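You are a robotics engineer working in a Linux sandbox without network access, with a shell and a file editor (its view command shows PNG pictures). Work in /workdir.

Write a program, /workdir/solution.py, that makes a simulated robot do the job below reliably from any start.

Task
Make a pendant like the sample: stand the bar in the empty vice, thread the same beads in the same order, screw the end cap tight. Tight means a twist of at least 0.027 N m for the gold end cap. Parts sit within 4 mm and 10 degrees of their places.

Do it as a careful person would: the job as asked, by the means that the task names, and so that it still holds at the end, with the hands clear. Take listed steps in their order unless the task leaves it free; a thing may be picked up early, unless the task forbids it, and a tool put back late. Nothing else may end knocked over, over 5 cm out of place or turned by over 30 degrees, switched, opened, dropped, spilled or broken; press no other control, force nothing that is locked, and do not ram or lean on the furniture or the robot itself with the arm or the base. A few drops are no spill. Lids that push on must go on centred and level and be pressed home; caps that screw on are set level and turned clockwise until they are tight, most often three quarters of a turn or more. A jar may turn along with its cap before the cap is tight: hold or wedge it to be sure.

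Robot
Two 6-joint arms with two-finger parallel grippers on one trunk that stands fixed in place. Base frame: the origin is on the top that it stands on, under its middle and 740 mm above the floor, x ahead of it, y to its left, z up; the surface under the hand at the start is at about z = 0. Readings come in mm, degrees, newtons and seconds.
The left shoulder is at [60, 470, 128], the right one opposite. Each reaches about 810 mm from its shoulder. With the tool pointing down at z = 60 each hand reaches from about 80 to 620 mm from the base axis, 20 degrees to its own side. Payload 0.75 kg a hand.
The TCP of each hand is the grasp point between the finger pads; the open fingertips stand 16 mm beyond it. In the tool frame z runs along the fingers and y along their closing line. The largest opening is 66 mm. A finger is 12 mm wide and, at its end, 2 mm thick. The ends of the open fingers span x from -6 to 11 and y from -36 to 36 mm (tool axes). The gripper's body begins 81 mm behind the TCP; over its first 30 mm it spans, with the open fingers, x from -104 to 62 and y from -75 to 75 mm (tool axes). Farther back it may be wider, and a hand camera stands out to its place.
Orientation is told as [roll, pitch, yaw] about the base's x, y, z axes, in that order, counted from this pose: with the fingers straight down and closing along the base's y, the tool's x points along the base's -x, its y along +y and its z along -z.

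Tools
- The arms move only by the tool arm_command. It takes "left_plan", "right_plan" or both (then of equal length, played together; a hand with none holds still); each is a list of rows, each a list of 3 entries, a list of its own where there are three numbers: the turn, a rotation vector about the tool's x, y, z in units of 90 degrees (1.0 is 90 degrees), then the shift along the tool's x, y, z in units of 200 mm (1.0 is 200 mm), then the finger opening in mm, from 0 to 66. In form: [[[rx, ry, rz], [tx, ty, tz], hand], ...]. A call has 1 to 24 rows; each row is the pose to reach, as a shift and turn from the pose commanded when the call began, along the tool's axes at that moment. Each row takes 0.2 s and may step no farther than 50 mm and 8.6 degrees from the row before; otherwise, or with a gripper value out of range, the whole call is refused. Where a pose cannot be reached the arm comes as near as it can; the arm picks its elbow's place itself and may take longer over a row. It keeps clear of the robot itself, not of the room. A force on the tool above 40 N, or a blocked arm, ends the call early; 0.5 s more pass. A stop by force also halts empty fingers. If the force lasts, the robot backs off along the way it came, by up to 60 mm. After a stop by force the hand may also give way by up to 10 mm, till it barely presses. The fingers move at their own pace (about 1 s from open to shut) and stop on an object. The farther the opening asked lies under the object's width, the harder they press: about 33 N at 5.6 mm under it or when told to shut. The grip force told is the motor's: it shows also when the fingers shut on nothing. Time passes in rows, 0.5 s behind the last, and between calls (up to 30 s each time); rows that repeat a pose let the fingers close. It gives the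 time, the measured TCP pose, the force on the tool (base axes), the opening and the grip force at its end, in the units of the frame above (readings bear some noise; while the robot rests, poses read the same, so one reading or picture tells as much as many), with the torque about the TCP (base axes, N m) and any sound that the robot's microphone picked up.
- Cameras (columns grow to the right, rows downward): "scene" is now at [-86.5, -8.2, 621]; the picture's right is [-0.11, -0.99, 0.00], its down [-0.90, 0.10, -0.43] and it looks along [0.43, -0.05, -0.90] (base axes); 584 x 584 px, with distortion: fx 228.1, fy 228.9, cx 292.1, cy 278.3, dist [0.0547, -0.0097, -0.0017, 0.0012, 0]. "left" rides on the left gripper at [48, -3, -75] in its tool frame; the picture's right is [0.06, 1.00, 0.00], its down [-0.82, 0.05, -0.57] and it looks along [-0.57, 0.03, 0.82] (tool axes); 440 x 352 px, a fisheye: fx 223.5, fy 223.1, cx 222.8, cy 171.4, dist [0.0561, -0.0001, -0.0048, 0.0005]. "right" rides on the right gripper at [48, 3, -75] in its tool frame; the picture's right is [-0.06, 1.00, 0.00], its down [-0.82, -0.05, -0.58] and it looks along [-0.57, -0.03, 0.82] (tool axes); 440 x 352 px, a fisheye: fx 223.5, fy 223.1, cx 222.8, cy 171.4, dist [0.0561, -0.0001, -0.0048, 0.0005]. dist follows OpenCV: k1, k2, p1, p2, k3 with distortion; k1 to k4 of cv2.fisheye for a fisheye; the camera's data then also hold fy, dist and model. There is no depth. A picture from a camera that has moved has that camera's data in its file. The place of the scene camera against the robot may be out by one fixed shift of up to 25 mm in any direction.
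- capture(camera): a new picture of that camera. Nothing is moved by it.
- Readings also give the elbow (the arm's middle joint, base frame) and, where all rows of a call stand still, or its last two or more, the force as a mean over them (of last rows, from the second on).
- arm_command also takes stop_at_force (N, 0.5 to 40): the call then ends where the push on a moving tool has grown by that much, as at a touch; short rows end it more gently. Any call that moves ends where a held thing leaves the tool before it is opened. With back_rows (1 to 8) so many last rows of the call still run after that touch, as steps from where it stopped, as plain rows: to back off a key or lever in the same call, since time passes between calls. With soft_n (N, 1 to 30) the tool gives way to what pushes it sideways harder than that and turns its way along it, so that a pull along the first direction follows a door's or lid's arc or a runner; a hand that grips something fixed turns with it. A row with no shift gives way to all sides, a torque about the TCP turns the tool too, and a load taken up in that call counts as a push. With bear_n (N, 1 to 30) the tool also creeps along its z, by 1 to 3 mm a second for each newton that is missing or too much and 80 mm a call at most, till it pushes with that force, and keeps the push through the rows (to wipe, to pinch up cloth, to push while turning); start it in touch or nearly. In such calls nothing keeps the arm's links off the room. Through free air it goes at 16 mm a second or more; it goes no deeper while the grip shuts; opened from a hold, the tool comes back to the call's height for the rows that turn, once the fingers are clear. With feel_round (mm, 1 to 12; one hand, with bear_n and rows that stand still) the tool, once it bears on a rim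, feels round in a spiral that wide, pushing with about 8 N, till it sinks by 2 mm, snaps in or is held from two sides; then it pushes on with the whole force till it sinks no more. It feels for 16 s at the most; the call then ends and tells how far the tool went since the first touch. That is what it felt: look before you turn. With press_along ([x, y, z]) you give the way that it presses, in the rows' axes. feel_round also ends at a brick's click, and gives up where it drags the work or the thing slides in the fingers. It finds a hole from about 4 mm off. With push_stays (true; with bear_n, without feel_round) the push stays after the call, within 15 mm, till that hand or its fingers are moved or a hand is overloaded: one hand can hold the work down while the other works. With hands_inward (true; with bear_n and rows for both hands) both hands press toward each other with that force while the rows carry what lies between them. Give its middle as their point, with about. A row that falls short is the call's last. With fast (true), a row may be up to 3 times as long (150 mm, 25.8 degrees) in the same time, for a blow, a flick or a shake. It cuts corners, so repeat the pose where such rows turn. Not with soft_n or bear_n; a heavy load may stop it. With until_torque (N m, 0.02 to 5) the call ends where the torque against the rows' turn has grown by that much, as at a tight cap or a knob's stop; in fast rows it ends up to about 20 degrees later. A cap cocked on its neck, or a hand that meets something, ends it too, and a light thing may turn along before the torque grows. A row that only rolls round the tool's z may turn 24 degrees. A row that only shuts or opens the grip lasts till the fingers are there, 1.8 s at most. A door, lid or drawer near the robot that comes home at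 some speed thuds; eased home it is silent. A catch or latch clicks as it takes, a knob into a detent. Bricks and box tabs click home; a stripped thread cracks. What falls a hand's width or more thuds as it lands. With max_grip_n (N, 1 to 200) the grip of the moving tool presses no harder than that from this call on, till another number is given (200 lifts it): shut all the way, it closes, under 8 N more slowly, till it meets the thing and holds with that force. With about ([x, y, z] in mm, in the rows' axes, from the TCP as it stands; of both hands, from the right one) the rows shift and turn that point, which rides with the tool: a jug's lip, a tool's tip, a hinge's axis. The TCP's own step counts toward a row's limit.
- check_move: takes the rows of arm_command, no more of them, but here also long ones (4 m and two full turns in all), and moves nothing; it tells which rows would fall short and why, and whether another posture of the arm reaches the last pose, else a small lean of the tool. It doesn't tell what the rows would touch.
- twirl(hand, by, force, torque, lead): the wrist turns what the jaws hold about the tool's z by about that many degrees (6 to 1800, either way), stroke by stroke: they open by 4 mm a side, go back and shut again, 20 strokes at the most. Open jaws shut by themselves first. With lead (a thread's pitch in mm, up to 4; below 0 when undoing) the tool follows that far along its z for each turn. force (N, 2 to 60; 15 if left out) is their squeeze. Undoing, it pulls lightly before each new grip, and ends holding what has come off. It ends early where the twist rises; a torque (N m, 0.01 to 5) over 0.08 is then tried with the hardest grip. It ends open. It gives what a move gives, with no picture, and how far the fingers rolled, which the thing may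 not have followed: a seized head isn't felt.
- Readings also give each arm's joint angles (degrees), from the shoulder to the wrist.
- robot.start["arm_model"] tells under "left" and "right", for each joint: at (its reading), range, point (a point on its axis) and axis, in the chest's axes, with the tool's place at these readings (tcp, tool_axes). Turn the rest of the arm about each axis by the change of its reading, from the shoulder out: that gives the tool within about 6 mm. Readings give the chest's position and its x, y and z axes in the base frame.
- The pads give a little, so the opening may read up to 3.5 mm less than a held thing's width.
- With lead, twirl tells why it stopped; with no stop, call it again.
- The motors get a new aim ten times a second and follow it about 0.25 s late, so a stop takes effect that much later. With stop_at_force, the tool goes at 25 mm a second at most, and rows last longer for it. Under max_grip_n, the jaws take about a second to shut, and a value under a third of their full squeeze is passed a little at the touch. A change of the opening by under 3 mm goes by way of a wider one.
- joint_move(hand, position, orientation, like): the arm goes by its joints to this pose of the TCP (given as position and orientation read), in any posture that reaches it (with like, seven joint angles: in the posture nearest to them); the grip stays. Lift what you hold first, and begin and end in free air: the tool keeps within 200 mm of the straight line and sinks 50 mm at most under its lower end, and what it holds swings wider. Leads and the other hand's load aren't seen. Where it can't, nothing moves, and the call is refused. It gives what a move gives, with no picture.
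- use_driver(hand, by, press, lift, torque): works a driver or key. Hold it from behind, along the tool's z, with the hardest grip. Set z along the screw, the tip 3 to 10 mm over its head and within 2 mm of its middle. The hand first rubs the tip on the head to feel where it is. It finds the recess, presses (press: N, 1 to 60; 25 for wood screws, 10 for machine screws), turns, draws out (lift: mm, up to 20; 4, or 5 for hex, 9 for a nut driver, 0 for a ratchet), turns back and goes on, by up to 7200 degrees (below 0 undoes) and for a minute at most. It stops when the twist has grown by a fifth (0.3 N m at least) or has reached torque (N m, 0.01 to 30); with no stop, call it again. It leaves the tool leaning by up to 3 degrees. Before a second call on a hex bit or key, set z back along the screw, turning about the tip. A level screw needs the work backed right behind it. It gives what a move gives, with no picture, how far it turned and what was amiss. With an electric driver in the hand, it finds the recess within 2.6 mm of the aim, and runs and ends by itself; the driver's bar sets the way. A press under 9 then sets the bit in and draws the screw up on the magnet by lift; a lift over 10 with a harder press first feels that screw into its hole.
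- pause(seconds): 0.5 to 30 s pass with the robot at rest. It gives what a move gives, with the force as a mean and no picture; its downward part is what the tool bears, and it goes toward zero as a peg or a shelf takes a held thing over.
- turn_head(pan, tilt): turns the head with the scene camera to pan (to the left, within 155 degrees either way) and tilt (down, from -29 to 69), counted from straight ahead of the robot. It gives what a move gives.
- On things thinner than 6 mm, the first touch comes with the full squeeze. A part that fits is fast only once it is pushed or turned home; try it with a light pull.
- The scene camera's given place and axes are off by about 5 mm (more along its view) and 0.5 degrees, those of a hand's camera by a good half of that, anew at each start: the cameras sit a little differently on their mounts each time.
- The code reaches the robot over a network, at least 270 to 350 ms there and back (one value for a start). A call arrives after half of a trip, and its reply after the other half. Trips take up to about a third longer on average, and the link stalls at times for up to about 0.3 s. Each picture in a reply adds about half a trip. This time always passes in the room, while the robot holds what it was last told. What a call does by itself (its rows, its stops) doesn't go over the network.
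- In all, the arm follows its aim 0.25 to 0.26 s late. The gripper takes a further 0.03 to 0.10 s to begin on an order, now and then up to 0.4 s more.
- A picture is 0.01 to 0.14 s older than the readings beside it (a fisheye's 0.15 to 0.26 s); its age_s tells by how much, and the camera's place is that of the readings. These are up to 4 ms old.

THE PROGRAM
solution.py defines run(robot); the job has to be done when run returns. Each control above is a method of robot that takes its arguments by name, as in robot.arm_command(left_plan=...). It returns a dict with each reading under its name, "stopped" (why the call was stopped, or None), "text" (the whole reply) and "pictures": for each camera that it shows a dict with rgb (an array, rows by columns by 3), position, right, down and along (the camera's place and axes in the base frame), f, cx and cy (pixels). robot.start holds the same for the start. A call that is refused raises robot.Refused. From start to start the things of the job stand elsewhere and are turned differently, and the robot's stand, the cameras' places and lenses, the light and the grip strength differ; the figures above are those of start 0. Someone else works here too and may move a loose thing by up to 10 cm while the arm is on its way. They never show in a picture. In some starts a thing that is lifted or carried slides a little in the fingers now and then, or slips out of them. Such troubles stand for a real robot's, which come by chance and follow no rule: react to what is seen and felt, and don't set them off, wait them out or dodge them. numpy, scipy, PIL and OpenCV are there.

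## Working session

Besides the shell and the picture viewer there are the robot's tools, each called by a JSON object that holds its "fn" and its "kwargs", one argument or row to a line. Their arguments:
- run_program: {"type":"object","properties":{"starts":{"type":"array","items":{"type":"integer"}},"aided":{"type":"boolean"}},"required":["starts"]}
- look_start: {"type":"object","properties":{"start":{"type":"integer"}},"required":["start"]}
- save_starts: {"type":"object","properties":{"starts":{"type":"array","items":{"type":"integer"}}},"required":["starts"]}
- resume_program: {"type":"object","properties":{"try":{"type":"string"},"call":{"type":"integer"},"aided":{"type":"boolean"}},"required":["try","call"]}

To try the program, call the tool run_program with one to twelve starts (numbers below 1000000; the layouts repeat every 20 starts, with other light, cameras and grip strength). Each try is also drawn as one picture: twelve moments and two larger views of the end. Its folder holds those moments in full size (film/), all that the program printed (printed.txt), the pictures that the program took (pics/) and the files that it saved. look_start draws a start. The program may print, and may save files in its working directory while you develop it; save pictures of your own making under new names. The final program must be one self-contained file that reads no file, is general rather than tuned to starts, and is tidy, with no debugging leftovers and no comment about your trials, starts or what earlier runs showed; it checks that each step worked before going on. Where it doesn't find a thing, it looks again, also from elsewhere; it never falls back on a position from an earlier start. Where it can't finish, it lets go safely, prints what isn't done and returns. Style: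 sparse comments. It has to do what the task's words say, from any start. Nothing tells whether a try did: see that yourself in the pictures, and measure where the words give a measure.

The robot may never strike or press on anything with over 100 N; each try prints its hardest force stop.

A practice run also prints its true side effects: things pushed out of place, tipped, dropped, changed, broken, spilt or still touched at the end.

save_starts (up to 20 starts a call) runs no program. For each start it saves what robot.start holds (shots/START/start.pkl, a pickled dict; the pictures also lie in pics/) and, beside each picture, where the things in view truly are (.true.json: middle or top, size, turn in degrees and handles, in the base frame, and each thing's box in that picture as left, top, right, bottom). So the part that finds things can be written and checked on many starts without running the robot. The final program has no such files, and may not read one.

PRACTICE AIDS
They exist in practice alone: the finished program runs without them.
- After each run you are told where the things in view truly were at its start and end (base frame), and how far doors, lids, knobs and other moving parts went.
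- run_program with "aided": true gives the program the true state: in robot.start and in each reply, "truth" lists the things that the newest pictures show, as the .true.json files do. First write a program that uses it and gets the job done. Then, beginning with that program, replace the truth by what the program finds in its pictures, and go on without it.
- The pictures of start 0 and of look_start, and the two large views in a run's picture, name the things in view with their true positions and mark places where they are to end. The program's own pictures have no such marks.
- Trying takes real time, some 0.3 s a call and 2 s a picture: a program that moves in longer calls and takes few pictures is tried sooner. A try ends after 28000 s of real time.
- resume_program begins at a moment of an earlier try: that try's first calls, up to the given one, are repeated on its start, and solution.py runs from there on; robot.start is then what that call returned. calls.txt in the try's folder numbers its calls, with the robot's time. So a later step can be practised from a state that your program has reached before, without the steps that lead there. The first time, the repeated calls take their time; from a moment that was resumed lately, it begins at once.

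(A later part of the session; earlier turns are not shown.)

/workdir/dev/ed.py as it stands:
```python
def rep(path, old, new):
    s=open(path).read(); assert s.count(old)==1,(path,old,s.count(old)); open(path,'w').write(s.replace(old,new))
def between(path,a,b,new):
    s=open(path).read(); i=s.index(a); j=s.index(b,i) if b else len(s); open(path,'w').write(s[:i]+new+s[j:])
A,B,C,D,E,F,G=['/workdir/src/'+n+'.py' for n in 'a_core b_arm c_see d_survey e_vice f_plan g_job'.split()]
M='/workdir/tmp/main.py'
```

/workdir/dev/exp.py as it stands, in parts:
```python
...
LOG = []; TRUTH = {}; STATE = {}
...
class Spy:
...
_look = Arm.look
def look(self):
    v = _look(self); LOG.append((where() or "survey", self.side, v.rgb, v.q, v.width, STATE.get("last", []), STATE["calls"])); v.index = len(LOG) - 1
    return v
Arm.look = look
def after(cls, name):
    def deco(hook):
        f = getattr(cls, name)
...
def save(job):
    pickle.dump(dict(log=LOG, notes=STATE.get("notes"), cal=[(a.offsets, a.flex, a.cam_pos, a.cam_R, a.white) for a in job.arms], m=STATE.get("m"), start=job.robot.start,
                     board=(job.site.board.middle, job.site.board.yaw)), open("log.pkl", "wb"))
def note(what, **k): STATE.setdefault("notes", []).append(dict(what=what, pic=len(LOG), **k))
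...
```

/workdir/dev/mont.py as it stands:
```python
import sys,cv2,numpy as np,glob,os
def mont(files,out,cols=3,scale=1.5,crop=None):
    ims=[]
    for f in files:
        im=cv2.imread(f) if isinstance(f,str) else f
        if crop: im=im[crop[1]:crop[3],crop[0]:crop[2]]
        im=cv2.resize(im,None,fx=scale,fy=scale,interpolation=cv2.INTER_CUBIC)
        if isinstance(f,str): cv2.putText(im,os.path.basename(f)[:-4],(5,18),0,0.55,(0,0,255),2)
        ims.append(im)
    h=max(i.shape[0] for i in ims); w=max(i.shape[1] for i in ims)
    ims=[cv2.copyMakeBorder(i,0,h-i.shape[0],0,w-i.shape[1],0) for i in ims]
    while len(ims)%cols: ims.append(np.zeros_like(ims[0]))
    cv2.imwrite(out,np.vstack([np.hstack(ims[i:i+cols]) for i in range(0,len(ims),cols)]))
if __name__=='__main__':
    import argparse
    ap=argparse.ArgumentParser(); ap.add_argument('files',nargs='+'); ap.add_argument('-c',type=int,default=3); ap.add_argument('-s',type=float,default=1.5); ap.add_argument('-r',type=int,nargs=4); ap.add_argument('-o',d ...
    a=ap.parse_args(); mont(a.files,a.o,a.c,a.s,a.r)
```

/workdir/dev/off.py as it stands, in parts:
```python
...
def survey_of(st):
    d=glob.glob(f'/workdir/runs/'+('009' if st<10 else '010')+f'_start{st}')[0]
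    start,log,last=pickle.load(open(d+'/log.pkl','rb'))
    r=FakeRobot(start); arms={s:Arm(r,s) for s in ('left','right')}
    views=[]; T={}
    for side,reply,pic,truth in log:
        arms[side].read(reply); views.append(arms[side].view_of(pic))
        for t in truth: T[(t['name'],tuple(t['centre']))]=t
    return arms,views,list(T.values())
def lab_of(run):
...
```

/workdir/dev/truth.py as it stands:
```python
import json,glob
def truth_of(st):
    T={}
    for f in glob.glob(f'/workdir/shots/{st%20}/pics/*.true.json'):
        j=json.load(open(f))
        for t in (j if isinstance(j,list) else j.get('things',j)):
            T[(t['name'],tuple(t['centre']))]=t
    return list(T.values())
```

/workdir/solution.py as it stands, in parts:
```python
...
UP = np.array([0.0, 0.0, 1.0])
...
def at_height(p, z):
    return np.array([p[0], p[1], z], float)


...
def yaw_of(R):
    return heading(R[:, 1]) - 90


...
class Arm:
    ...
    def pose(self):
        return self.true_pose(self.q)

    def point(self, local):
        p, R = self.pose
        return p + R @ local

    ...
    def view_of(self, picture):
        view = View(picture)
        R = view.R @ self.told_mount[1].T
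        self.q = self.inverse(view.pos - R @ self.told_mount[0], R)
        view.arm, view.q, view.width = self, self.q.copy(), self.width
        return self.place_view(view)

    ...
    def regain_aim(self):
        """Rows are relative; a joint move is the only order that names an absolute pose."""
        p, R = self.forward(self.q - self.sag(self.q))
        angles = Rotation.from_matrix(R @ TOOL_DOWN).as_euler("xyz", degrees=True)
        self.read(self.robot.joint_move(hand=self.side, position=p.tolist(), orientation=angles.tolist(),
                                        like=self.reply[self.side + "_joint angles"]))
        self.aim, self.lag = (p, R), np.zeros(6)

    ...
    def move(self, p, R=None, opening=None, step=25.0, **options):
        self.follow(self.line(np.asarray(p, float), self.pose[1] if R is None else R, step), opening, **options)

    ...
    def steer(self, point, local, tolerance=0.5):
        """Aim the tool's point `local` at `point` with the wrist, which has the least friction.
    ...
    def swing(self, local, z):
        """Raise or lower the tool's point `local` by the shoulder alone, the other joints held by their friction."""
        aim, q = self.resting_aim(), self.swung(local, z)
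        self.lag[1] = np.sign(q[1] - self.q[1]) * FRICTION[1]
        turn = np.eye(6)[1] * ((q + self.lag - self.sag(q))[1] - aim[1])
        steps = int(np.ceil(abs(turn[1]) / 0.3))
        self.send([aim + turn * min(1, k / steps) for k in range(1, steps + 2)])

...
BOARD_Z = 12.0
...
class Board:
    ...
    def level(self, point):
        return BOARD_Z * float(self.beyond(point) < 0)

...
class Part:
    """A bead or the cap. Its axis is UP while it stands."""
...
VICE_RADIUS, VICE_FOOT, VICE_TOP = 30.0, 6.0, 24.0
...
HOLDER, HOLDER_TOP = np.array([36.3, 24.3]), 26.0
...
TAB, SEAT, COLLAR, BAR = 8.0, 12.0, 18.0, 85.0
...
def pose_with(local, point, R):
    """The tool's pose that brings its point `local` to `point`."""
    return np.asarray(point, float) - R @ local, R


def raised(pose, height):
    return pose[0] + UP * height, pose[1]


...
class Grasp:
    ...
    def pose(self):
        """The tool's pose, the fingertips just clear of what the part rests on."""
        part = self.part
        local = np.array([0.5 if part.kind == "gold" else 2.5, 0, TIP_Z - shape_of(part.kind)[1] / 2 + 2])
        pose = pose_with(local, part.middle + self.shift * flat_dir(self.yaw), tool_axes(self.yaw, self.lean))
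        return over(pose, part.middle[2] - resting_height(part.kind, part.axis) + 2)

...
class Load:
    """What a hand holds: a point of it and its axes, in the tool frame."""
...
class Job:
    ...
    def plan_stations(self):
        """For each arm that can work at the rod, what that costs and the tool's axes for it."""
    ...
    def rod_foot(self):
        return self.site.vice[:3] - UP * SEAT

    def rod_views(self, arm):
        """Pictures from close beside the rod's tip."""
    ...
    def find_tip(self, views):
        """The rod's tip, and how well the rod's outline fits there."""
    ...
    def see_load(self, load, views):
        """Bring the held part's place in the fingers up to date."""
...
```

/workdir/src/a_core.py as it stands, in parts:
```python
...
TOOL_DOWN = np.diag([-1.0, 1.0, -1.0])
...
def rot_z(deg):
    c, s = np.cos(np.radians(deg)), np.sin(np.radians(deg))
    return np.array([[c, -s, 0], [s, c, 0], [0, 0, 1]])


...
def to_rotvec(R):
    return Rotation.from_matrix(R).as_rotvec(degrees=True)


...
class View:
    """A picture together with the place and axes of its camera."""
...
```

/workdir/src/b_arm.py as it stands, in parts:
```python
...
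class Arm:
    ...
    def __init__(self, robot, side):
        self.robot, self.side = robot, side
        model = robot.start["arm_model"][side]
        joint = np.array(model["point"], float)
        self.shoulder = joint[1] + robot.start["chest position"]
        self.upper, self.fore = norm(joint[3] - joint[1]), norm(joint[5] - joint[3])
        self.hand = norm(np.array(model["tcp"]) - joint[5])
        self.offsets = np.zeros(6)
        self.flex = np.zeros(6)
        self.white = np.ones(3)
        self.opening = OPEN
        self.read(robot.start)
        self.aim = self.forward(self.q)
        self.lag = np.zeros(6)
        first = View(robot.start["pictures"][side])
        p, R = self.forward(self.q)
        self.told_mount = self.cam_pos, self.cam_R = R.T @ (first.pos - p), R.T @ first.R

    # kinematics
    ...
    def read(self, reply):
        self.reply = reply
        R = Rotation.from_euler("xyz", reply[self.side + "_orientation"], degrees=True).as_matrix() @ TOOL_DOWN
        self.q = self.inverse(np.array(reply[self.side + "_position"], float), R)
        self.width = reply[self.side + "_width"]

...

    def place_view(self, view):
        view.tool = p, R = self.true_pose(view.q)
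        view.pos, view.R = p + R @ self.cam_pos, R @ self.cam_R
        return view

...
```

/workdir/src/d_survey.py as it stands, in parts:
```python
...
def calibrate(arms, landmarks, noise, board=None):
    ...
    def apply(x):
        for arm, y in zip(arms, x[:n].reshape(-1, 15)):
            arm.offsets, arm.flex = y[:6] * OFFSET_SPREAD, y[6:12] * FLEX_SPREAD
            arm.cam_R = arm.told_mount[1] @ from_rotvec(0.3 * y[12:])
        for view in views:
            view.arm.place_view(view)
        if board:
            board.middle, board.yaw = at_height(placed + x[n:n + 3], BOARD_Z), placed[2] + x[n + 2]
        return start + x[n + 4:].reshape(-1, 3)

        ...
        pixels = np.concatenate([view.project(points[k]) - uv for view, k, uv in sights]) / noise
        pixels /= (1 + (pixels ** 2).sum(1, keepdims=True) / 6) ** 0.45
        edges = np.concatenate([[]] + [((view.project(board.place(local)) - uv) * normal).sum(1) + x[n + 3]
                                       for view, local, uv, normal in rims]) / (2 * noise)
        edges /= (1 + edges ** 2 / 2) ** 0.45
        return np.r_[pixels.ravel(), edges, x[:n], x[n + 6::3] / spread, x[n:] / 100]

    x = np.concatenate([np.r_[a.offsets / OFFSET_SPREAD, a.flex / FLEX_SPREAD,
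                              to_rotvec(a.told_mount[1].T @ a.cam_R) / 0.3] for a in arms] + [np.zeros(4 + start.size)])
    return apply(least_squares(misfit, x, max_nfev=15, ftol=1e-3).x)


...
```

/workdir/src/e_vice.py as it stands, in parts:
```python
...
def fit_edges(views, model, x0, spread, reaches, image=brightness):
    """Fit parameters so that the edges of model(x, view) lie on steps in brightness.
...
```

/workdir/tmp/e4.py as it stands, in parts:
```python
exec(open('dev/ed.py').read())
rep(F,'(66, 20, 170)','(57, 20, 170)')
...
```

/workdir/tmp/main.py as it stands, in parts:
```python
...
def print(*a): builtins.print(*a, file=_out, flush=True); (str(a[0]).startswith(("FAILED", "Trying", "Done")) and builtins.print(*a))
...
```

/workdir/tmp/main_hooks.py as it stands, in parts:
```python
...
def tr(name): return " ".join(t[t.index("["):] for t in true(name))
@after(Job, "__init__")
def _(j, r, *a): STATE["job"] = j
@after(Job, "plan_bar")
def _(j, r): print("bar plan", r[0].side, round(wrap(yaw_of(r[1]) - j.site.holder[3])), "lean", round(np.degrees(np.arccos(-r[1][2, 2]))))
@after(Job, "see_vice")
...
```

View /workdir/tmp/m.png

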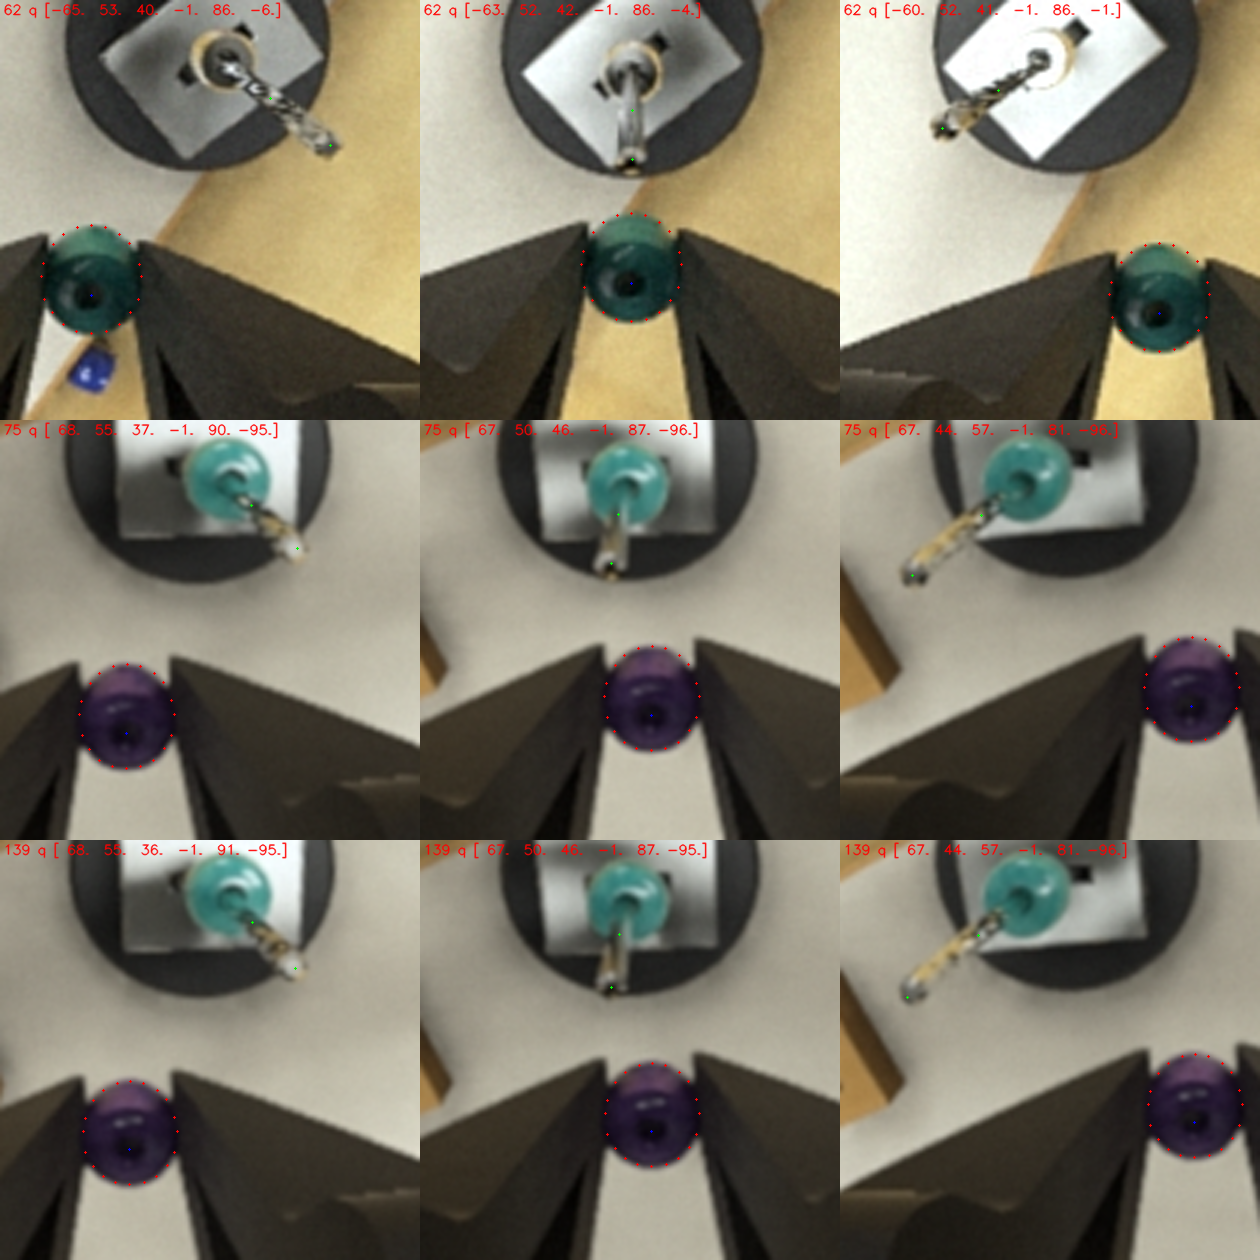

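```bash
cd /workdir; cat > dev/pecks.py <<'EOF'
import sys,pickle,re,glob,numpy as np
for d in sorted(sum((glob.glob(f'/workdir/runs/{a}*') for a in sys.argv[1:]),[])):
    try: L=pickle.load(open(d+'/log.pkl','rb'))['log']
    except Exception: continue
    S={}
    for l in open(d+'/out.txt'):
        m=re.match(r'  peck (\d+) \[\s*(\S+)\s+(\S+)\s*\] (IN |out) (\S+)',l)
        if m:
            e=L[int(m[1])-1]; S.setdefault(e[1][0],[]).append((e[3],float(m[2]),float(m[3]),m[4]=='IN ',float(m[5])))
    for s,P in S.items():
        print(d.split('/')[-1],s,'q',np.round(P[0][0][[1,2,5]]),len(P),'pecks; in:',' '.join(f'({p[1]},{p[2]}|{p[4]:.0f})' for p in P if p[3]),'| out depth',np.round(np.percentile([p[4] for p in P if not p[3]] or [0],[0,50,100]),1))
EOF
python3 dev/pecks.py 032 027 026
```

```text
027_start20 r q [19. 95.  2.] 11 pecks; in: (-0.1,0.0|7) (-0.4,0.5|7) (-0.3,0.5|8) (-0.0,0.8|8) (0.2,1.2|7) (-1.2,0.9|8) (0.8,0.7|2) | out depth [0.4 0.6 0.9]
027_start24 l q [35. 73.  2.] 9 pecks; in: (0.3,0.4|9) (-0.1,-0.9|8) (-0.6,0.3|4) (-0.6,-0.1|7) (-0.4,0.0|7) (-0.7,0.4|6) (0.8,-0.6|1) | out depth [1.2 1.5 1.8]
027_start29 r q [ 12. 106.  23.] 13 pecks; in: (-0.2,-0.3|7) (-1.0,-0.9|7) (-0.1,-1.0|9) (-0.2,-1.2|7) (-0.1,-1.9|8) (-0.2,-0.9|6) (-1.0,-0.2|3) | out depth [0.7 2.  2.3]
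027_start30 l q [41. 63. -0.] 5 pecks; in: (0.0,0.6|4) (0.4,0.0|6) (0.0,-0.0|6) | out depth [-0.8 -0.3  0.3]
027_start33 r q [31. 78.  2.] 21 pecks; in: (1.4,0.1|7) (0.8,1.2|6) (0.5,0.2|6) (0.6,0.8|7) (0.5,1.2|6) (0.7,1.4|7) (0.3,1.4|-0) | out depth [-0.5  0.   0.8]
032_start42 l q [53. 40. -1.] 9 pecks; in: (0.8,-0.0|6) (-1.1,0.4|6) (-1.8,0.3|7) (-1.5,-0.4|8) (-0.2,0.5|4) | out depth [-0.7 -0.6  0.4]
032_start42 r q [ 44.  56. -96.] 44 pecks; in: (-4.3,3.0|5) (-5.0,1.8|7) (-3.7,3.5|10) | out depth [0.  1.1 3.5]
032_start43 l q [21. 91.  7.] 9 pecks; in: (-0.1,-0.1|7) (0.1,-0.2|8) (-0.6,-0.3|8) (-1.3,-0.6|8) (0.2,-0.7|6) (0.7,-0.2|6) (0.6,-0.4|3) | out depth [0.5 0.8 1. ]
032_start45 r q [35. 71.  7.] 9 pecks; in: (-0.1,-0.1|7) (0.2,-0.0|7) (0.4,-0.0|7) (0.7,-1.3|1) | out depth [-1.3 -0.5  1.7]
032_start45 l q [58. 30. -3.] 7 pecks; in: (0.5,-0.0|6) (-2.1,-0.1|5) (-0.8,-0.2|6) | out depth [-0.1  0.   0.3]
032_start47 l q [ 12. 106.  11.] 8 pecks; in: (-0.9,-0.1|7) (0.7,-0.0|8) (0.1,0.1|8) (0.6,-0.2|7) (1.4,-0.1|5) (-0.1,-0.3|7) (0.5,-0.4|3) | out depth [1.9 1.9 1.9]
032_start48 l q [62. 24.  5.] 5 pecks; in: (0.8,-0.3|8) (-0.0,-0.5|10) (-0.4,0.4|3) | out depth [-0.3  0.2  0.6]
032_start48 r q [40. 62.  2.] 11 pecks; in: (-2.3,0.8|7) (-1.1,0.5|8) (-1.8,0.2|7) (-0.8,0.1|8) | out depth [-2.1 -0.6 -0.2]
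032_start50 l q [42. 62.  0.] 11 pecks; in: (-0.5,-0.6|7) (-0.5,-0.4|8) (-0.5,-0.0|5) (0.9,-1.2|5) (0.1,-1.3|7) (0.3,-0.7|7) (0.4,-1.4|2) | out depth [0.  0.5 1. ]
032_start54 r q [27. 86.  2.] 9 pecks; in: (-1.9,1.4|7) (-1.8,1.4|7) (-0.5,0.4|7) (-1.9,0.6|7) (-1.4,0.9|7) (-2.0,1.7|8) | out depth [-1.  -0.9 -0.6]
```

```bash
cd /workdir; cat > tmp/t9.py <<'EOF'
exec(open('/workdir/dev/off.py').read())
for run,pics in (('032_start42',(36,39,42,75,78,81,84,139)),('032_start48',None),('032_start54',None),('032_start45',None)):
    arms,views,conv=lab_of(run)
    N=pickle.load(open(f'/workdir/runs/{run}/log.pkl','rb'))['notes']
    pics=pics or [n['pic'] for n in N if n['what']=='load'][:8:2]
    for k in pics:
        rod=[n for n in N if n['what']=='rod' and n['pic']==k][0]; out=[]
        for v in views[k-4:k]:
            x,sh=fit_edges([v],vice_edges,rod['vice'],np.array([5,5,.01,5,.05,.05]),(3,1.5,1.2))
            out.append((rot_z(v.q[0]).T@(x[:3]-rod['vice'][:3]))[:2].round(1).tolist()+[round(v.q[0],1)])
        print(run[-2:],k,v.arm.side[0],round(v.q[5]),views[k-4].tag[-8:],np.array(out).tolist())
EOF
python3 tmp/t9.py
```

```text
42 36 l -1 see_vice [[0.3, -0.1, -62.6], [0.0, -0.1, -65.1], [-0.1, 0.2, -62.8], [0.3, -0.1, -60.4]]
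42 39 l -1 od_views [[0.2, -0.1, -60.4], [-0.1, -0.0, -65.0], [0.1, 0.0, -62.7], [0.0, 0.1, -60.3]]
42 42 l -1 od_views [[-0.0, -0.1, -60.3], [0.1, 0.1, -65.1], [0.0, -0.0, -62.9], [0.0, -0.1, -60.4]]
42 75 r -96 od_views [[-0.1, 0.0, 66.8], [-0.1, -0.0, 67.5], [-0.1, 0.3, 66.9], [0.1, -0.2, 66.8]]
42 78 r -96 od_views [[0.2, -0.3, 66.8], [-0.1, -0.1, 67.4], [0.1, 0.1, 66.9], [0.1, -0.1, 66.8]]
42 81 r -96 od_views [[0.2, -0.2, 66.8], [-0.0, -0.0, 67.5], [-0.1, 0.1, 66.7], [0.1, -0.0, 66.9]]
42 84 r -95 od_views [[0.0, -0.1, 66.9], [0.1, -0.1, 67.4], [0.0, 0.1, 66.7], [-0.1, -0.0, 66.8]]
42 139 r -96 od_views [[0.1, -0.1, 66.8], [0.0, 0.2, 67.5], [0.1, 0.2, 66.8], [-0.1, -0.3, 66.8]]
48 34 l 5 see_vice [[-0.1, 0.1, -73.6], [-0.0, 0.3, -75.8], [-0.1, -0.1, -73.5], [0.1, -0.2, -71.4]]
48 40 l 4 od_views [[0.1, -0.0, -71.4], [-0.1, 0.1, -75.6], [0.0, 0.1, -73.5], [0.1, -0.2, -71.3]]
48 60 r 2 see_vice [[0.4, -0.3, 70.1], [0.0, 0.1, 67.4], [-0.1, -0.0, 70.0], [0.0, -0.0, 72.8]]
48 66 r 1 od_views [[0.2, 0.0, 72.7], [-0.0, 0.1, 67.6], [-0.0, -0.1, 70.2], [0.2, -0.0, 72.8]]
54 45 r 2 see_vice [[0.2, 0.1, 42.1], [-0.2, 0.3, 39.0], [0.1, -0.0, 41.6], [0.1, -0.2, 45.0]]
54 51 r 2 od_views [[-0.0, 0.1, 44.7], [-0.3, 0.2, 39.1], [0.3, 0.0, 41.8], [-0.0, -0.2, 44.9]]
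54 64 r 2 see_vice [[0.2, -0.1, 41.9], [-0.3, 0.0, 39.0], [0.1, 0.1, 42.0], [0.3, -0.1, 45.0]]
54 84 r 2 see_vice [[0.4, -0.0, 42.4], [-0.0, -0.0, 39.0], [-0.0, 0.1, 41.9], [0.0, -0.1, 45.2]]
45 36 r 7 see_vice [[0.1, -0.2, 75.3], [0.2, 0.1, 72.3], [0.2, -0.1, 75.1], [-0.2, 0.0, 77.9]]
45 56 r 7 see_vice [[0.1, 0.4, 75.2], [-0.1, 0.0, 72.2], [0.2, 0.1, 75.1], [-0.1, -0.1, 77.7]]
45 69 l -3 see_vice [[-0.1, -0.4, -77.3], [0.0, 0.0, -79.5], [0.0, -0.0, -77.3], [-0.1, 0.0, -75.1]]
45 75 l -3 od_views [[0.3, -0.1, -74.9], [-0.1, -0.0, -79.5], [0.2, -0.2, -77.3], [0.1, 0.2, -74.9]]
```

```bash
cd /workdir; cat > dev/resume.py <<'EOF'
def rebuilt(robot, run, pic, stack):
    D = pickle.load(open(f"/workdir/runs/{run}/log.pkl", "rb"))
    now = robot.start
    class First: start = D["start"]
    job = Job(First); job.robot = Spy(robot); STATE["m"] = D["m"]; site = job.site
    for a, c in zip(job.arms, D["cal"]):
        a.offsets, a.flex, a.cam_pos, a.cam_R, a.white = c; a.robot = job.robot
    reply = robot.pause(seconds=0.5)
    for a in job.arms: a.read(reply); a.opening = 0.0 if a.width < 15 else round(a.width)
    T = {}
    for e in D["log"][:pic]:
        for t in e[5]: T[t["name"] + (str(np.round(t["centre"][0] / 40)) if "silver" in t["name"] else "")] = t
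    site.board = Board(*D["board"])
    bar = [t for e in D["log"][:14] for t in e[5] if t["name"] == "pendant bar"][0]
    site.holder = np.r_[conv(bar["centre"])[:2], HOLDER_TOP, bar["yaw"]]
    site.sample = at_height(conv(T["sample pendant"]["centre"]), BOARD_Z + VICE_TOP)
    site.vice = [n for n in D["notes"] if "vice" in n and n["pic"] <= pic][-1]["vice"]
    site.parts = [Part(t["name"].split()[0], conv(t["centre"]), 100) for t in T.values() if t["name"].endswith(("bead", "cap")) and t["centre"][2] < 25]
    site.bar_in_vice = True; job.stack = list(stack); job.plan_stations()
    job.busy = [a for a in job.arms if a.side == D["log"][pic - 1][1]][0]; job.busy.regain_aim()
    return job, D
EOF
cat > tmp/x1.py <<'EOF'
def run(robot):
    job, D = rebuilt(robot, "032_start42", 69, ["silver", "teal"])
    try:
        arm = job.busy; n = [n for n in D["notes"] if n["what"] == "load" and n["pic"] == 72][0]
        load = Load(arm, "purple", np.zeros(3), np.eye(3), (np.zeros(3), np.eye(3))); load.point, load.axes = n["point"], n["axes"]; job.load = load
        R = job.stations[arm][1]; axes, level = R @ load.axes, rot_z(yaw_of(R)); foot = -UP * 5.5
        for off in ((0, 0), (0, 0), (1.5, -1.8), (1.0, -1.0), (0, 0), (1.5, -1.8)):
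            views = job.rod_views(arm); job.see_load(load, views); tip = job.find_tip(views)[0]
            hole, target = load.point + load.axes @ foot, tip + level[:, :2] @ off
            def show(tag, look=False):
                if look: arm.look(); note("x", tip=tip, point=load.point.copy(), axes=load.axes, vice=job.site.vice.copy())
                print("Done", tag, (level.T @ (arm.point(hole) - tip)).round(1), *([len(LOG), tr("purple"), tr("pendant")] if look else []))
            arm.move(*load.pose(target + UP * 14, axes, foot), step=7, hold=0)
            arm.move(*load.pose(target + UP * 7, axes, foot), step=3)
            arm.steer(target, hole, 0.35)
            arm.swing(hole, tip[2] + 3); arm.steer(target, hole, 0.35); show(f"{off} hover", True)
            for depth in (2, 4.5, 7, 10): arm.swing(hole, tip[2] - depth); show(f"   {depth}", depth == 10)
            arm.move(*raised(arm.pose, 14), step=3)
    finally: save(job)
EOF
cat src/*.py dev/exp.py tmp/main_hooks.py dev/resume.py tmp/x1.py > solution.py; python3 -c "
import pickle; L=pickle.load(open('/workdir/runs/032_start42/log.pkl','rb'))['log']; print([(k,L[k][0],L[k][6]) for k in range(66,72)])"; sed -n 1,3p runs/032_start42/calls.txt; grep -c . runs/032_start42/calls.txt
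```

```text
[(66, 'thread/fetch/examine', 331), (67, 'thread/fetch/examine', 333), (68, 'thread/enter/visit_vice/see_vice', 341), (69, 'thread/enter/rod_views', 344), (70, 'thread/enter/rod_views', 346), (71, 'thread/enter/rod_views', 348)]
1 0.9 s joint_move
2 2.1 s joint_move
3 4.3 s arm_command
2430
```

{"fn": "resume_program", "kwargs": {
  "try": "032_start42",
  "call": 341,
  "aided": true
}}

```text
start 42: the program ran to its end; ended at 835 s after 161 calls; force stops 0; side effects: pendant bead2 is still touched; picture: runs/033_start42/film.png
truly, at the start (base frame, mm): bead vice middle [293.0, 11.0, 24.0], turned 74.0 degrees; pendant bar middle [275.0, 86.0, 57.0], turned -179.0 degrees; silver spacer bead middle [159.0, 5.0, 16.0], turned 11.0 degrees; teal drum bead middle [188.0, -43.0, 18.0], turned -61.0 degrees; purple drum bead middle [206.0, -217.0, 6.0], turned 113.0 degrees; orange drum bead middle [367.0, 168.0, 6.0], turned -39.0 degrees; blue drum bead middle [323.0, -81.0, 7.0], turned -85.0 degrees; silver spacer bead middle [303.0, 103.0, 16.0], turned -148.0 degrees; gold end cap middle [111.0, 86.0, 6.0], turned 97.0 degrees; sample pendant middle [196.0, 147.0, 64.0], turned 91.0 degrees; beading board middle [236.0, 12.0, 13.0], turned 91.0 degrees; pink drum bead middle [238.0, -148.0, 18.0], turned 91.0 degrees; green drum bead middle [189.0, -105.0, 18.0], turned 91.0 degrees
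truly, at the end (base frame, mm): bead vice middle [293.0, 11.0, 24.0], turned 74.0 degrees; pendant bar middle [293.0, 11.0, 66.0], turned -105.0 degrees; silver spacer bead middle [293.0, 11.0, 46.0], turned 9.0 degrees; teal drum bead middle [293.0, 11.0, 56.0], turned -37.0 degrees; purple drum bead middle [292.0, 9.0, 122.0], turned -132.0 degrees; orange drum bead middle [367.0, 168.0, 6.0], turned -39.0 degrees; blue drum bead middle [323.0, -81.0, 7.0], turned -85.0 degrees; silver spacer bead middle [303.0, 103.0, 16.0], turned -148.0 degrees; gold end cap middle [111.0, 86.0, 6.0], turned 97.0 degrees; beading board middle [236.0, 12.0, 13.0], turned 91.0 degrees; green drum bead middle [189.0, -105.0, 18.0], turned 91.0 degrees; sample pendant middle [196.0, 147.0, 64.0], turned 91.0 degrees; pink drum bead middle [238.0, -148.0, 18.0], turned 91.0 degrees
Done (0, 0) hover [-0.4  2.9  3.3] 4 [294   9 118] y-140 t0 [294  12  66] y-106 t0
Done    2 [ 0.4 -1.   3.1]
Done    4.5 [ 0.6 -1.6 -1. ]
Done    7 [ 0.5 -1.8 -1.1]
Done    10 [ 0.4  0.7 -1.1] 5 [294  11 113] y-140 t1 [294  13  65] y-106 t1
Done (0, 0) hover [0.8 2.9 1.3] 9 [293  10 115] y-139 t1 [294  13  66] y-106 t0
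Done    2 [-0.2 -0.5  0.2]
Done    4.5 [ 0.2 -0.1 -0.4]
Done    7 [ 0.1 -0.2 -0.4]
Done    10 [ 0.1  1.7 -1. ] 10 [294  11 113] y-139 t1 [294  14  65] y-106 t1
Done (1.5, -1.8) hover [1.5 0.8 3.4] 14 [292  12 117] y-139 t0 [294  13  66] y-106 t0
Done    2 [ 1.7 -2.   2.6]
Done    4.5 [ 1.5 -2.7 -0.4]
Done    7 [ 0.3 -4.8 -0.7]
Done    10 [ 0.7 -1.7 -0.9] 15 [294  15 113] y-137 t2 [295  14  65] y-104 t2
Done (1.0, -1.0) hover [ 1.1  2.  -0.8] 19 [293  11 114] y-135 t2 [294  12  66] y-105 t1
Done    2 [ 1.  -1.3 -0.8]
Done    4.5 [ 0.9 -0.8 -6.8]
Done    7 [ 0.9 -1.3 -7.8]
Done    10 [  1.2   3.6 -12. ] 20 [293  10 102] y-135 t3 [293  11  66] y-105 t2
Done (0, 0) hover [ 0.1  3.5 -0.4] 24 [293  10 114] y-134 t2 [294  13  66] y-106 t0
Done    2 [ 0.4 -0.6 -1. ]
Done    4.5 [-0.6 -0.7 -1.1]
Done    7 [-0.5 -0.7 -1.2]
Done    10 [-0.5  0.2 -1.5] 25 [294  13 113] y-133 t2 [294  13  65] y-106 t1
Done (1.5, -1.8) hover [ 1.6  0.8 -0.2] 29 [292  12 114] y-132 t2 [294  13  66] y-105 t0
Done    2 [ 1.4 -2.6 -0.4]
Done    4.5 [ 0.7 -3.5 -1.1]
Done    7 [ 0.8 -2.5 -1.3]
Done    10 [ 0.3 -1.7 -1.2] 30 [294  14 113] y-132 t2 [295  14  65] y-105 t2
```

```bash
cd /workdir; cat > tmp/x2.py <<'EOF'
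def run(robot):
    job, D = rebuilt(robot, "032_start42", 69, ["silver", "teal"])
    arm = job.busy; R = job.stations[arm][1]; level = rot_z(yaw_of(R)); tip = job.rod_foot() + UP * (BAR + 40); hole = np.array([1.3, 0, 17.4])
    def show(tag): print("Done", tag, (level.T @ (arm.point(hole) - tip)).round(1), arm.q.round(2), arm.reply["right_joint angles"], round(arm.reply.get("t", 0), 1))
    def look():
        r = robot.capture(camera="right"); arm.view_of(r["pictures"]["right"]); show("  pic")
        if "right_position" in r: arm.read(r); show("  its reading")
    arm.move(*pose_with(hole, tip + UP * 14, R), step=7, hold=0); arm.move(*pose_with(hole, tip + UP * 7, R), step=3); show("moved"); look()
    arm.steer(tip, hole, 0.35); show("steered")
    arm.swing(hole, tip[2] + 3); show("swung"); look()
    arm.steer(tip, hole, 0.35); show("steered"); look()
    arm.read(robot.pause(seconds=2)); show("paused"); look()
    arm.swing(hole, tip[2] - 2); show("swung"); look()
    print("Done", arm.told_mount[0], job.arms[0].told_mount[0])
EOF
cat src/*.py dev/exp.py tmp/main_hooks.py dev/resume.py tmp/x2.py > solution.py
```

```text
(no output)
```

{"fn": "resume_program", "kwargs": {
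  "try": "032_start42",
  "call": 341,
  "aided": true
}}

```text
start 42: the program ran to its end; ended at 632 s after 20 calls; force stops 0; side effects: pendant bead2 is still touched; picture: runs/034_start42/film.png
truly, at the start (base frame, mm): bead vice middle [293.0, 11.0, 24.0], turned 74.0 degrees; pendant bar middle [275.0, 86.0, 57.0], turned -179.0 degrees; silver spacer bead middle [159.0, 5.0, 16.0], turned 11.0 degrees; teal drum bead middle [188.0, -43.0, 18.0], turned -61.0 degrees; purple drum bead middle [206.0, -217.0, 6.0], turned 113.0 degrees; orange drum bead middle [367.0, 168.0, 6.0], turned -39.0 degrees; blue drum bead middle [323.0, -81.0, 7.0], turned -85.0 degrees; silver spacer bead middle [303.0, 103.0, 16.0], turned -148.0 degrees; gold end cap middle [111.0, 86.0, 6.0], turned 97.0 degrees; sample pendant middle [196.0, 147.0, 64.0], turned 91.0 degrees; beading board middle [236.0, 12.0, 13.0], turned 91.0 degrees; pink drum bead middle [238.0, -148.0, 18.0], turned 91.0 degrees; green drum bead middle [189.0, -105.0, 18.0], turned 91.0 degrees
truly, at the end (base frame, mm): bead vice middle [293.0, 11.0, 24.0], turned 74.0 degrees; pendant bar middle [293.0, 10.0, 66.0], turned -106.0 degrees; teal drum bead middle [293.0, 9.0, 56.0], turned -40.0 degrees; purple drum bead middle [293.0, 8.0, 155.0], turned -140.0 degrees; orange drum bead middle [367.0, 168.0, 6.0], turned -39.0 degrees; blue drum bead middle [323.0, -81.0, 7.0], turned -85.0 degrees; silver spacer bead middle [303.0, 103.0, 16.0], turned -148.0 degrees; gold end cap middle [111.0, 86.0, 6.0], turned 97.0 degrees; beading board middle [236.0, 12.0, 13.0], turned 91.0 degrees; green drum bead middle [189.0, -105.0, 18.0], turned 91.0 degrees;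 sample pendant middle [196.0, 147.0, 64.0], turned 91.0 degrees; pink drum bead middle [238.0, -148.0, 18.0], turned 91.0 degrees
Done moved [-0.7  0.4  3.8] [ 64.16  52.81  27.04  -1.44 102.27 -98.1 ] [64.2, 41.6, 0.0, 38.3, -1.5, 102.2, -98.2] 614.6
Done   pic [-0.3  3.5  3.8] [ 64.12  51.96  28.57  -1.41 101.84 -98.17] [64.2, 41.6, 0.0, 38.3, -1.5, 102.2, -98.2] 614.6
Done steered [0.3 0.1 3.9] [ 64.18  52.75  27.12  -1.22 102.18 -98.14] [64.2, 41.6, 0.0, 38.3, -1.2, 102.2, -98.2] 618.5
Done swung [ 1.1 -1.2  3. ] [ 64.2   52.89  27.04  -0.99 101.96 -98.08] [64.2, 41.7, 0.0, 38.3, -1.0, 101.9, -98.2] 620.2
Done   pic [1.2 2.1 2.9] [ 64.11  52.    28.7   -0.91 101.46 -98.15] [64.2, 41.7, 0.0, 38.3, -1.0, 101.9, -98.2] 620.2
Done steered [-0.1  0.3  0.6] [ 64.19  53.06  27.22  -1.37 102.17 -97.95] [64.2, 41.8, 0.0, 38.5, -1.4, 102.1, -98.0] 626.2
Done   pic [-0.   3.6  0.3] [ 64.13  52.21  28.8   -1.34 101.71 -98.01] [64.2, 41.8, 0.0, 38.5, -1.4, 102.1, -98.0] 626.2
Done paused [-0.1  0.6  0.3] [ 64.19  53.09  27.19  -1.38 102.25 -97.95] [64.2, 41.8, 0.0, 38.6, -1.4, 102.1, -98.0] 629.7
Done   pic [0.  3.8 0.3] [ 64.12  52.15  28.91  -1.33 101.69 -98.01] [64.2, 41.8, 0.0, 38.6, -1.4, 102.1, -98.0] 629.7
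Done swung [-0.1  2.   1. ] [ 64.19  53.01  27.22  -1.43 102.61 -97.96] [64.2, 41.8, 0.0, 38.4, -1.4, 102.6, -98.0] 631.5
Done   pic [0.2 4.9 1.3] [ 64.14  52.26  28.52  -1.36 102.3  -98.02] [64.2, 41.8, 0.0, 38.4, -1.4, 102.6, -98.0] 631.5
Done [ 47.61   1.45 -75.06] [ 47.42  -3.28 -75.71]
```

```bash
cd /workdir; cat > tmp/t10.py <<'EOF'
exec(open('/workdir/dev/off.py').read())
for st in (2,3,5,8,13,14):
    d=glob.glob(f'/workdir/runs/'+('009' if st<10 else '010')+f'_start{st}')[0]
    start,log,last=pickle.load(open(d+'/log.pkl','rb'))
    for side in ('left','right'):
        P=[];Rs=[];C=[];CR=[]
        for s,reply,pic,truth in [(side,start,start['pictures'][side],0)]+log:
            if s!=side: continue
            R=Rotation.from_euler("xyz",reply[side+"_orientation"],degrees=True).as_matrix()@TOOL_DOWN
            v=View(pic); P.append(reply[side+'_position']); Rs.append(R); C.append(v.pos); CR.append(v.R)
        P,Rs,C,CR=map(np.array,(P,Rs,C,CR))
        A=np.concatenate([np.c_[R,np.eye(3)] for R in Rs]); b=(C-P).ravel()
        x=np.linalg.lstsq(np.r_[A,np.c_[np.zeros((3,3)),.03*np.eye(3)]],np.r_[b,0,0,0],rcond=None)[0]; x0=np.linalg.lstsq(A[:,:3],b,rcond=None)[0]
        M0=Rs[0].T@CR[0]
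        rv=np.array([to_rotvec(R.T@c@M0.T) for R,c in zip(Rs,CR)])
        print(st,side[0],len(P),'m',x[:3],'e',x[3:],'res',np.std(A@x-b).round(2),'| tool only',np.std(A[:,:3]@x0-b).round(2),'rot sd',rv.std(0),'mean',rv.mean(0))
EOF
python3 tmp/t10.py
```

```text
2 l 8 m [ 47.68  -2.7  -75.85] e [0.05 0.39 0.09] res 0.16 | tool only 0.23 rot sd [0.03 0.04 0.03] mean [-0.   -0.01 -0.01]
2 r 8 m [ 47.62   2.88 -75.12] e [ 1.08  0.63 -0.13] res 0.12 | tool only 0.45 rot sd [0.03 0.04 0.02] mean [ 0.01  0.03 -0.03]
3 l 8 m [ 47.54  -2.82 -75.01] e [ 0.03 -0.54  0.88] res 0.18 | tool only 0.34 rot sd [0.04 0.05 0.03] mean [0.   0.02 0.  ]
3 r 8 m [ 47.6    2.66 -75.43] e [-1.07 -0.96 -0.51] res 0.17 | tool only 0.52 rot sd [0.03 0.07 0.03] mean [-0.02  0.09  0.03]
5 l 8 m [ 47.66  -2.91 -75.62] e [0.39 0.36 0.11] res 0.13 | tool only 0.23 rot sd [0.05 0.05 0.03] mean [ 0.02 -0.08  0.01]
5 r 8 m [ 47.59   2.7  -75.02] e [ 1.28 -0.2  -0.05] res 0.18 | tool only 0.62 rot sd [0.05 0.04 0.04] mean [-0.07 -0.06  0.02]
8 l 8 m [ 47.54  -2.91 -75.12] e [-0.24  0.52  0.65] res 0.15 | tool only 0.31 rot sd [0.04 0.04 0.02] mean [ 0.01  0.05 -0.03]
8 r 8 m [ 47.57   2.94 -75.51] e [ 0.29  0.98 -0.45] res 0.13 | tool only 0.41 rot sd [0.04 0.04 0.03] mean [ 0.02 -0.02  0.  ]
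13 l 8 m [ 47.55  -2.78 -75.43] e [-0.43  0.2   0.46] res 0.18 | tool only 0.29 rot sd [0.05 0.05 0.02] mean [ 0.02 -0.04 -0.01]
13 r 8 m [ 47.76   2.73 -75.7 ] e [-0.38  1.18 -0.77] res 0.2 | tool only 0.63 rot sd [0.05 0.07 0.02] mean [ 0.07 -0.03 -0.01]
14 l 8 m [ 47.51  -2.87 -75.41] e [-0.31 -0.5   0.57] res 0.13 | tool only 0.27 rot sd [0.03 0.04 0.03] mean [-0.06 -0.    0.06]
14 r 8 m [ 47.63   2.87 -75.38] e [-1.44 -0.52 -0.4 ] res 0.1 | tool only 0.59 rot sd [0.01 0.03 0.02] mean [ 0.01 -0.    0.02]
```

```bash
cd /workdir; cat > tmp/e5.py <<'EOF'
exec(open('dev/ed.py').read())
between(B,'    def look(self):','    def place_view','''    def look(self):
        view = View(self.robot.capture(camera=self.side)["pictures"][self.side])
        view.arm, view.q, view.width = self, self.q.copy(), self.width
        return self.place_view(view)

''')
rep(B,'''        self.told_mount = self.cam_pos, self.cam_R = R.T @ (first.pos - p), R.T @ first.R
''','''        self.cam_pos = R.T @ (first.pos - p)
        self.cam_R = self.told_cam_R = R.T @ first.R
''')
rep(D,'arm.told_mount[1] @','arm.told_cam_R @'); rep(D,'a.told_mount[1].T','a.told_cam_R.T')
rep('dev/off.py',"arms[side].read(reply); views.append(arms[side].view_of(pic))","a=arms[side]; a.read(reply); v=View(pic); v.arm,v.q,v.width=a,a.q.copy(),a.width; views.append(a.place_view(v))")
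EOF
python3 tmp/e5.py; grep -n told_mount src/*; cut -c1-190 runs/032_start54/out.txt | grep -v "push\|grip thread\|peck" | tail -32; cat runs/032_start56/out.txt | cut -c1-200
```

```text
sought gold [('green', 49, [132.0, -203.0, 18.0]), ('pink', 49, [180.0, -247.0, 18.0]), ('gold', 91, [265.0, -230.0, 6.0]), ('silver', 44, [390.0, -216.0, 4.0]), ('orange', 32, [380.0, -197.
examine 176 r (165, 12, -2.5) gold True [ 269.8 -232.9    6. ] -30 1.8 [ 268 -232    6] y-115 t89
examine 178 r (60, 20, -2.5) gold True [ 268.4 -232.8    6. ] -20 0.98 [ 268 -232    6] y-115 t89
  !! 690 arm_command stopped in row 5 (right hand): the force on the tool passed its limit at 46 N (the readings are from after the stop); the commanded pose is now the measured one [] close
Trying again: stopped in row 5 (right hand): the force on the tool passed its limit at 46 N (the readings are from after the stop); the commanded pose is now the measured one
  threaded False 0.63 [-0.2 -1.4 -1. ] [ 268 -232    6] y-114 t88
sought gold [('green', 49, [132.0, -203.0, 18.0]), ('pink', 49, [180.0, -247.0, 18.0]), ('silver', 44, [390.0, -216.0, 4.0]), ('silver', 31, [163.0, 20.0, 16.0]), ('gold', 87, [265.0, -229.0
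examine 188 r (165, 12, -2.5) gold True [ 269.9 -232.3    6. ] -20 1.81 [ 268 -232    6] y-114 t88
examine 190 r (70, 20, -2.5) gold True [ 268.2 -233.1    6. ] -30 0.99 [ 268 -232    6] y-114 t88
  !! 723 arm_command stopped in row 5 (right hand): the force on the tool passed its limit at 47 N (the readings are from after the stop); the commanded pose is now the measured one [] close
Trying again: stopped in row 5 (right hand): the force on the tool passed its limit at 47 N (the readings are from after the stop); the commanded pose is now the measured one
  threaded False 0.66 [-0.1 -1.2 -1. ] [ 268 -232    6] y-115 t88
sought gold [('green', 49, [132.0, -203.0, 18.0]), ('pink', 49, [180.0, -247.0, 18.0]), ('silver', 31, [163.0, 20.0, 16.0]), ('gold', 90, [265.0, -229.0, 6.0]), ('silver', 44, [392.0, -215.0
examine 200 r (165, 12, -2.5) gold True [ 270.  -232.6    6. ] -20 1.68 [ 268 -232    6] y-115 t88
examine 202 r (70, 20, -2.5) gold True [ 268.1 -233.4    6. ] -30 0.92 [ 268 -232    6] y-115 t88
  !! 756 arm_command stopped in row 5 (right hand): the force on the tool passed its limit at 48 N (the readings are from after the stop); the commanded pose is now the measured one [] close
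Trying again: stopped in row 5 (right hand): the force on the tool passed its limit at 48 N (the readings are from after the stop); the commanded pose is now the measured one
  threaded False 0.64 [-0.4 -1.6 -1. ] [ 268 -232    6] y-115 t88
sought gold [('green', 49, [132.0, -203.0, 18.0]), ('pink', 49, [180.0, -247.0, 18.0]), ('silver', 31, [163.0, 20.0, 16.0]), ('orange', 34, [381.0, -196.0, 6.0]), ('gold', 96, [265.0, -230.0
examine 212 r (165, 12, -2.5) gold True [ 270.1 -232.8    6. ] -30 1.92 [ 268 -232    6] y-115 t88
examine 214 r (60, 20, -2.5) gold True [ 268.7 -232.6    6. ] -70 0.85 [ 268 -232    6] y-115 t88
examine 216 r (110, 37, -2.5) gold True [ 269.2 -234.9    6. ] -30 1.55 [ 268 -232    6] y-115 t88
examine 218 r (60, 20, -2.5) gold True [ 265.3 -237.4    6. ] -110 0.87 [ 268 -232    6] y-115 t88
examine 220 r (70, 37, -2.5) gold False [ 268.  -234.2    6. ] -60 0.71 [ 268 -232    6] y-115 t88
sought gold [('green', 49, [132.0, -203.0, 18.0]), ('pink', 49, [180.0, -247.0, 18.0]), ('silver', 31, [163.0, 20.0, 16.0]), ('gold', 99, [265.0, -230.0, 6.0]), ('silver', 36, [390.0, -215.0
examine 226 r (165, 12, -2.5) gold True [ 270.1 -232.6    6. ] -20 1.76 [ 268 -232    6] y-115 t88
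examine 228 r (70, 20, -2.5) gold True [ 268.7 -233.2    6. ] -70 0.96 [ 268 -232    6] y-115 t88
examine 230 r (110, 37, -2.5) gold True [ 269. -235.    6.] -30 1.42 [ 268 -232    6] y-115 t88
examine 232 r (60, 20, -2.5) gold True [ 268.9 -232.7    6. ] -70 0.82 [ 268 -232    6] y-115 t88
examine 234 r (110, 37, -2.5) gold True [ 269.2 -235.     6. ] -30 1.42 [ 268 -232    6] y-115 t88
FAILED ['run', 'run', 'persist', 'close', 'fetch'] Trouble('the gold part cannot be picked up')
Stopped: the gold part cannot be picked up. Not done: screw the cap tight.
parts [('silver', 193), ('silver', 160), ('orange', 149), ('teal', 149), ('gold', 141), ('purple', 99), ('green', 99), ('pink', 99), ('blue', 99), ('gold', 52)] vice [  95.1  -337.02   30.75   71.05  
sample 0.42 [-4.5  -0.62  0.  ]
sample 1.71 [0.75 1.62 0.  ]
sample 0.89 [-0.38 -4.5   0.  ]
The sample, from the vice up: teal, teal, purple, orange, blue, silver
vice 25 [  95.18 -336.24   30.6    71.27   13.75    0.91] [  95 -335   18] y-109 t12
FAILED ['run', 'run', 'persist', 'stand_bar', 'level_vice', 'cheapest'] Trouble('there is no way to take hold of the vice')
Stopped: there is no way to take hold of the vice. Not done: stand the bar in the vice; thread the beads (teal teal purple orange blue silver); screw the cap tight.
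```

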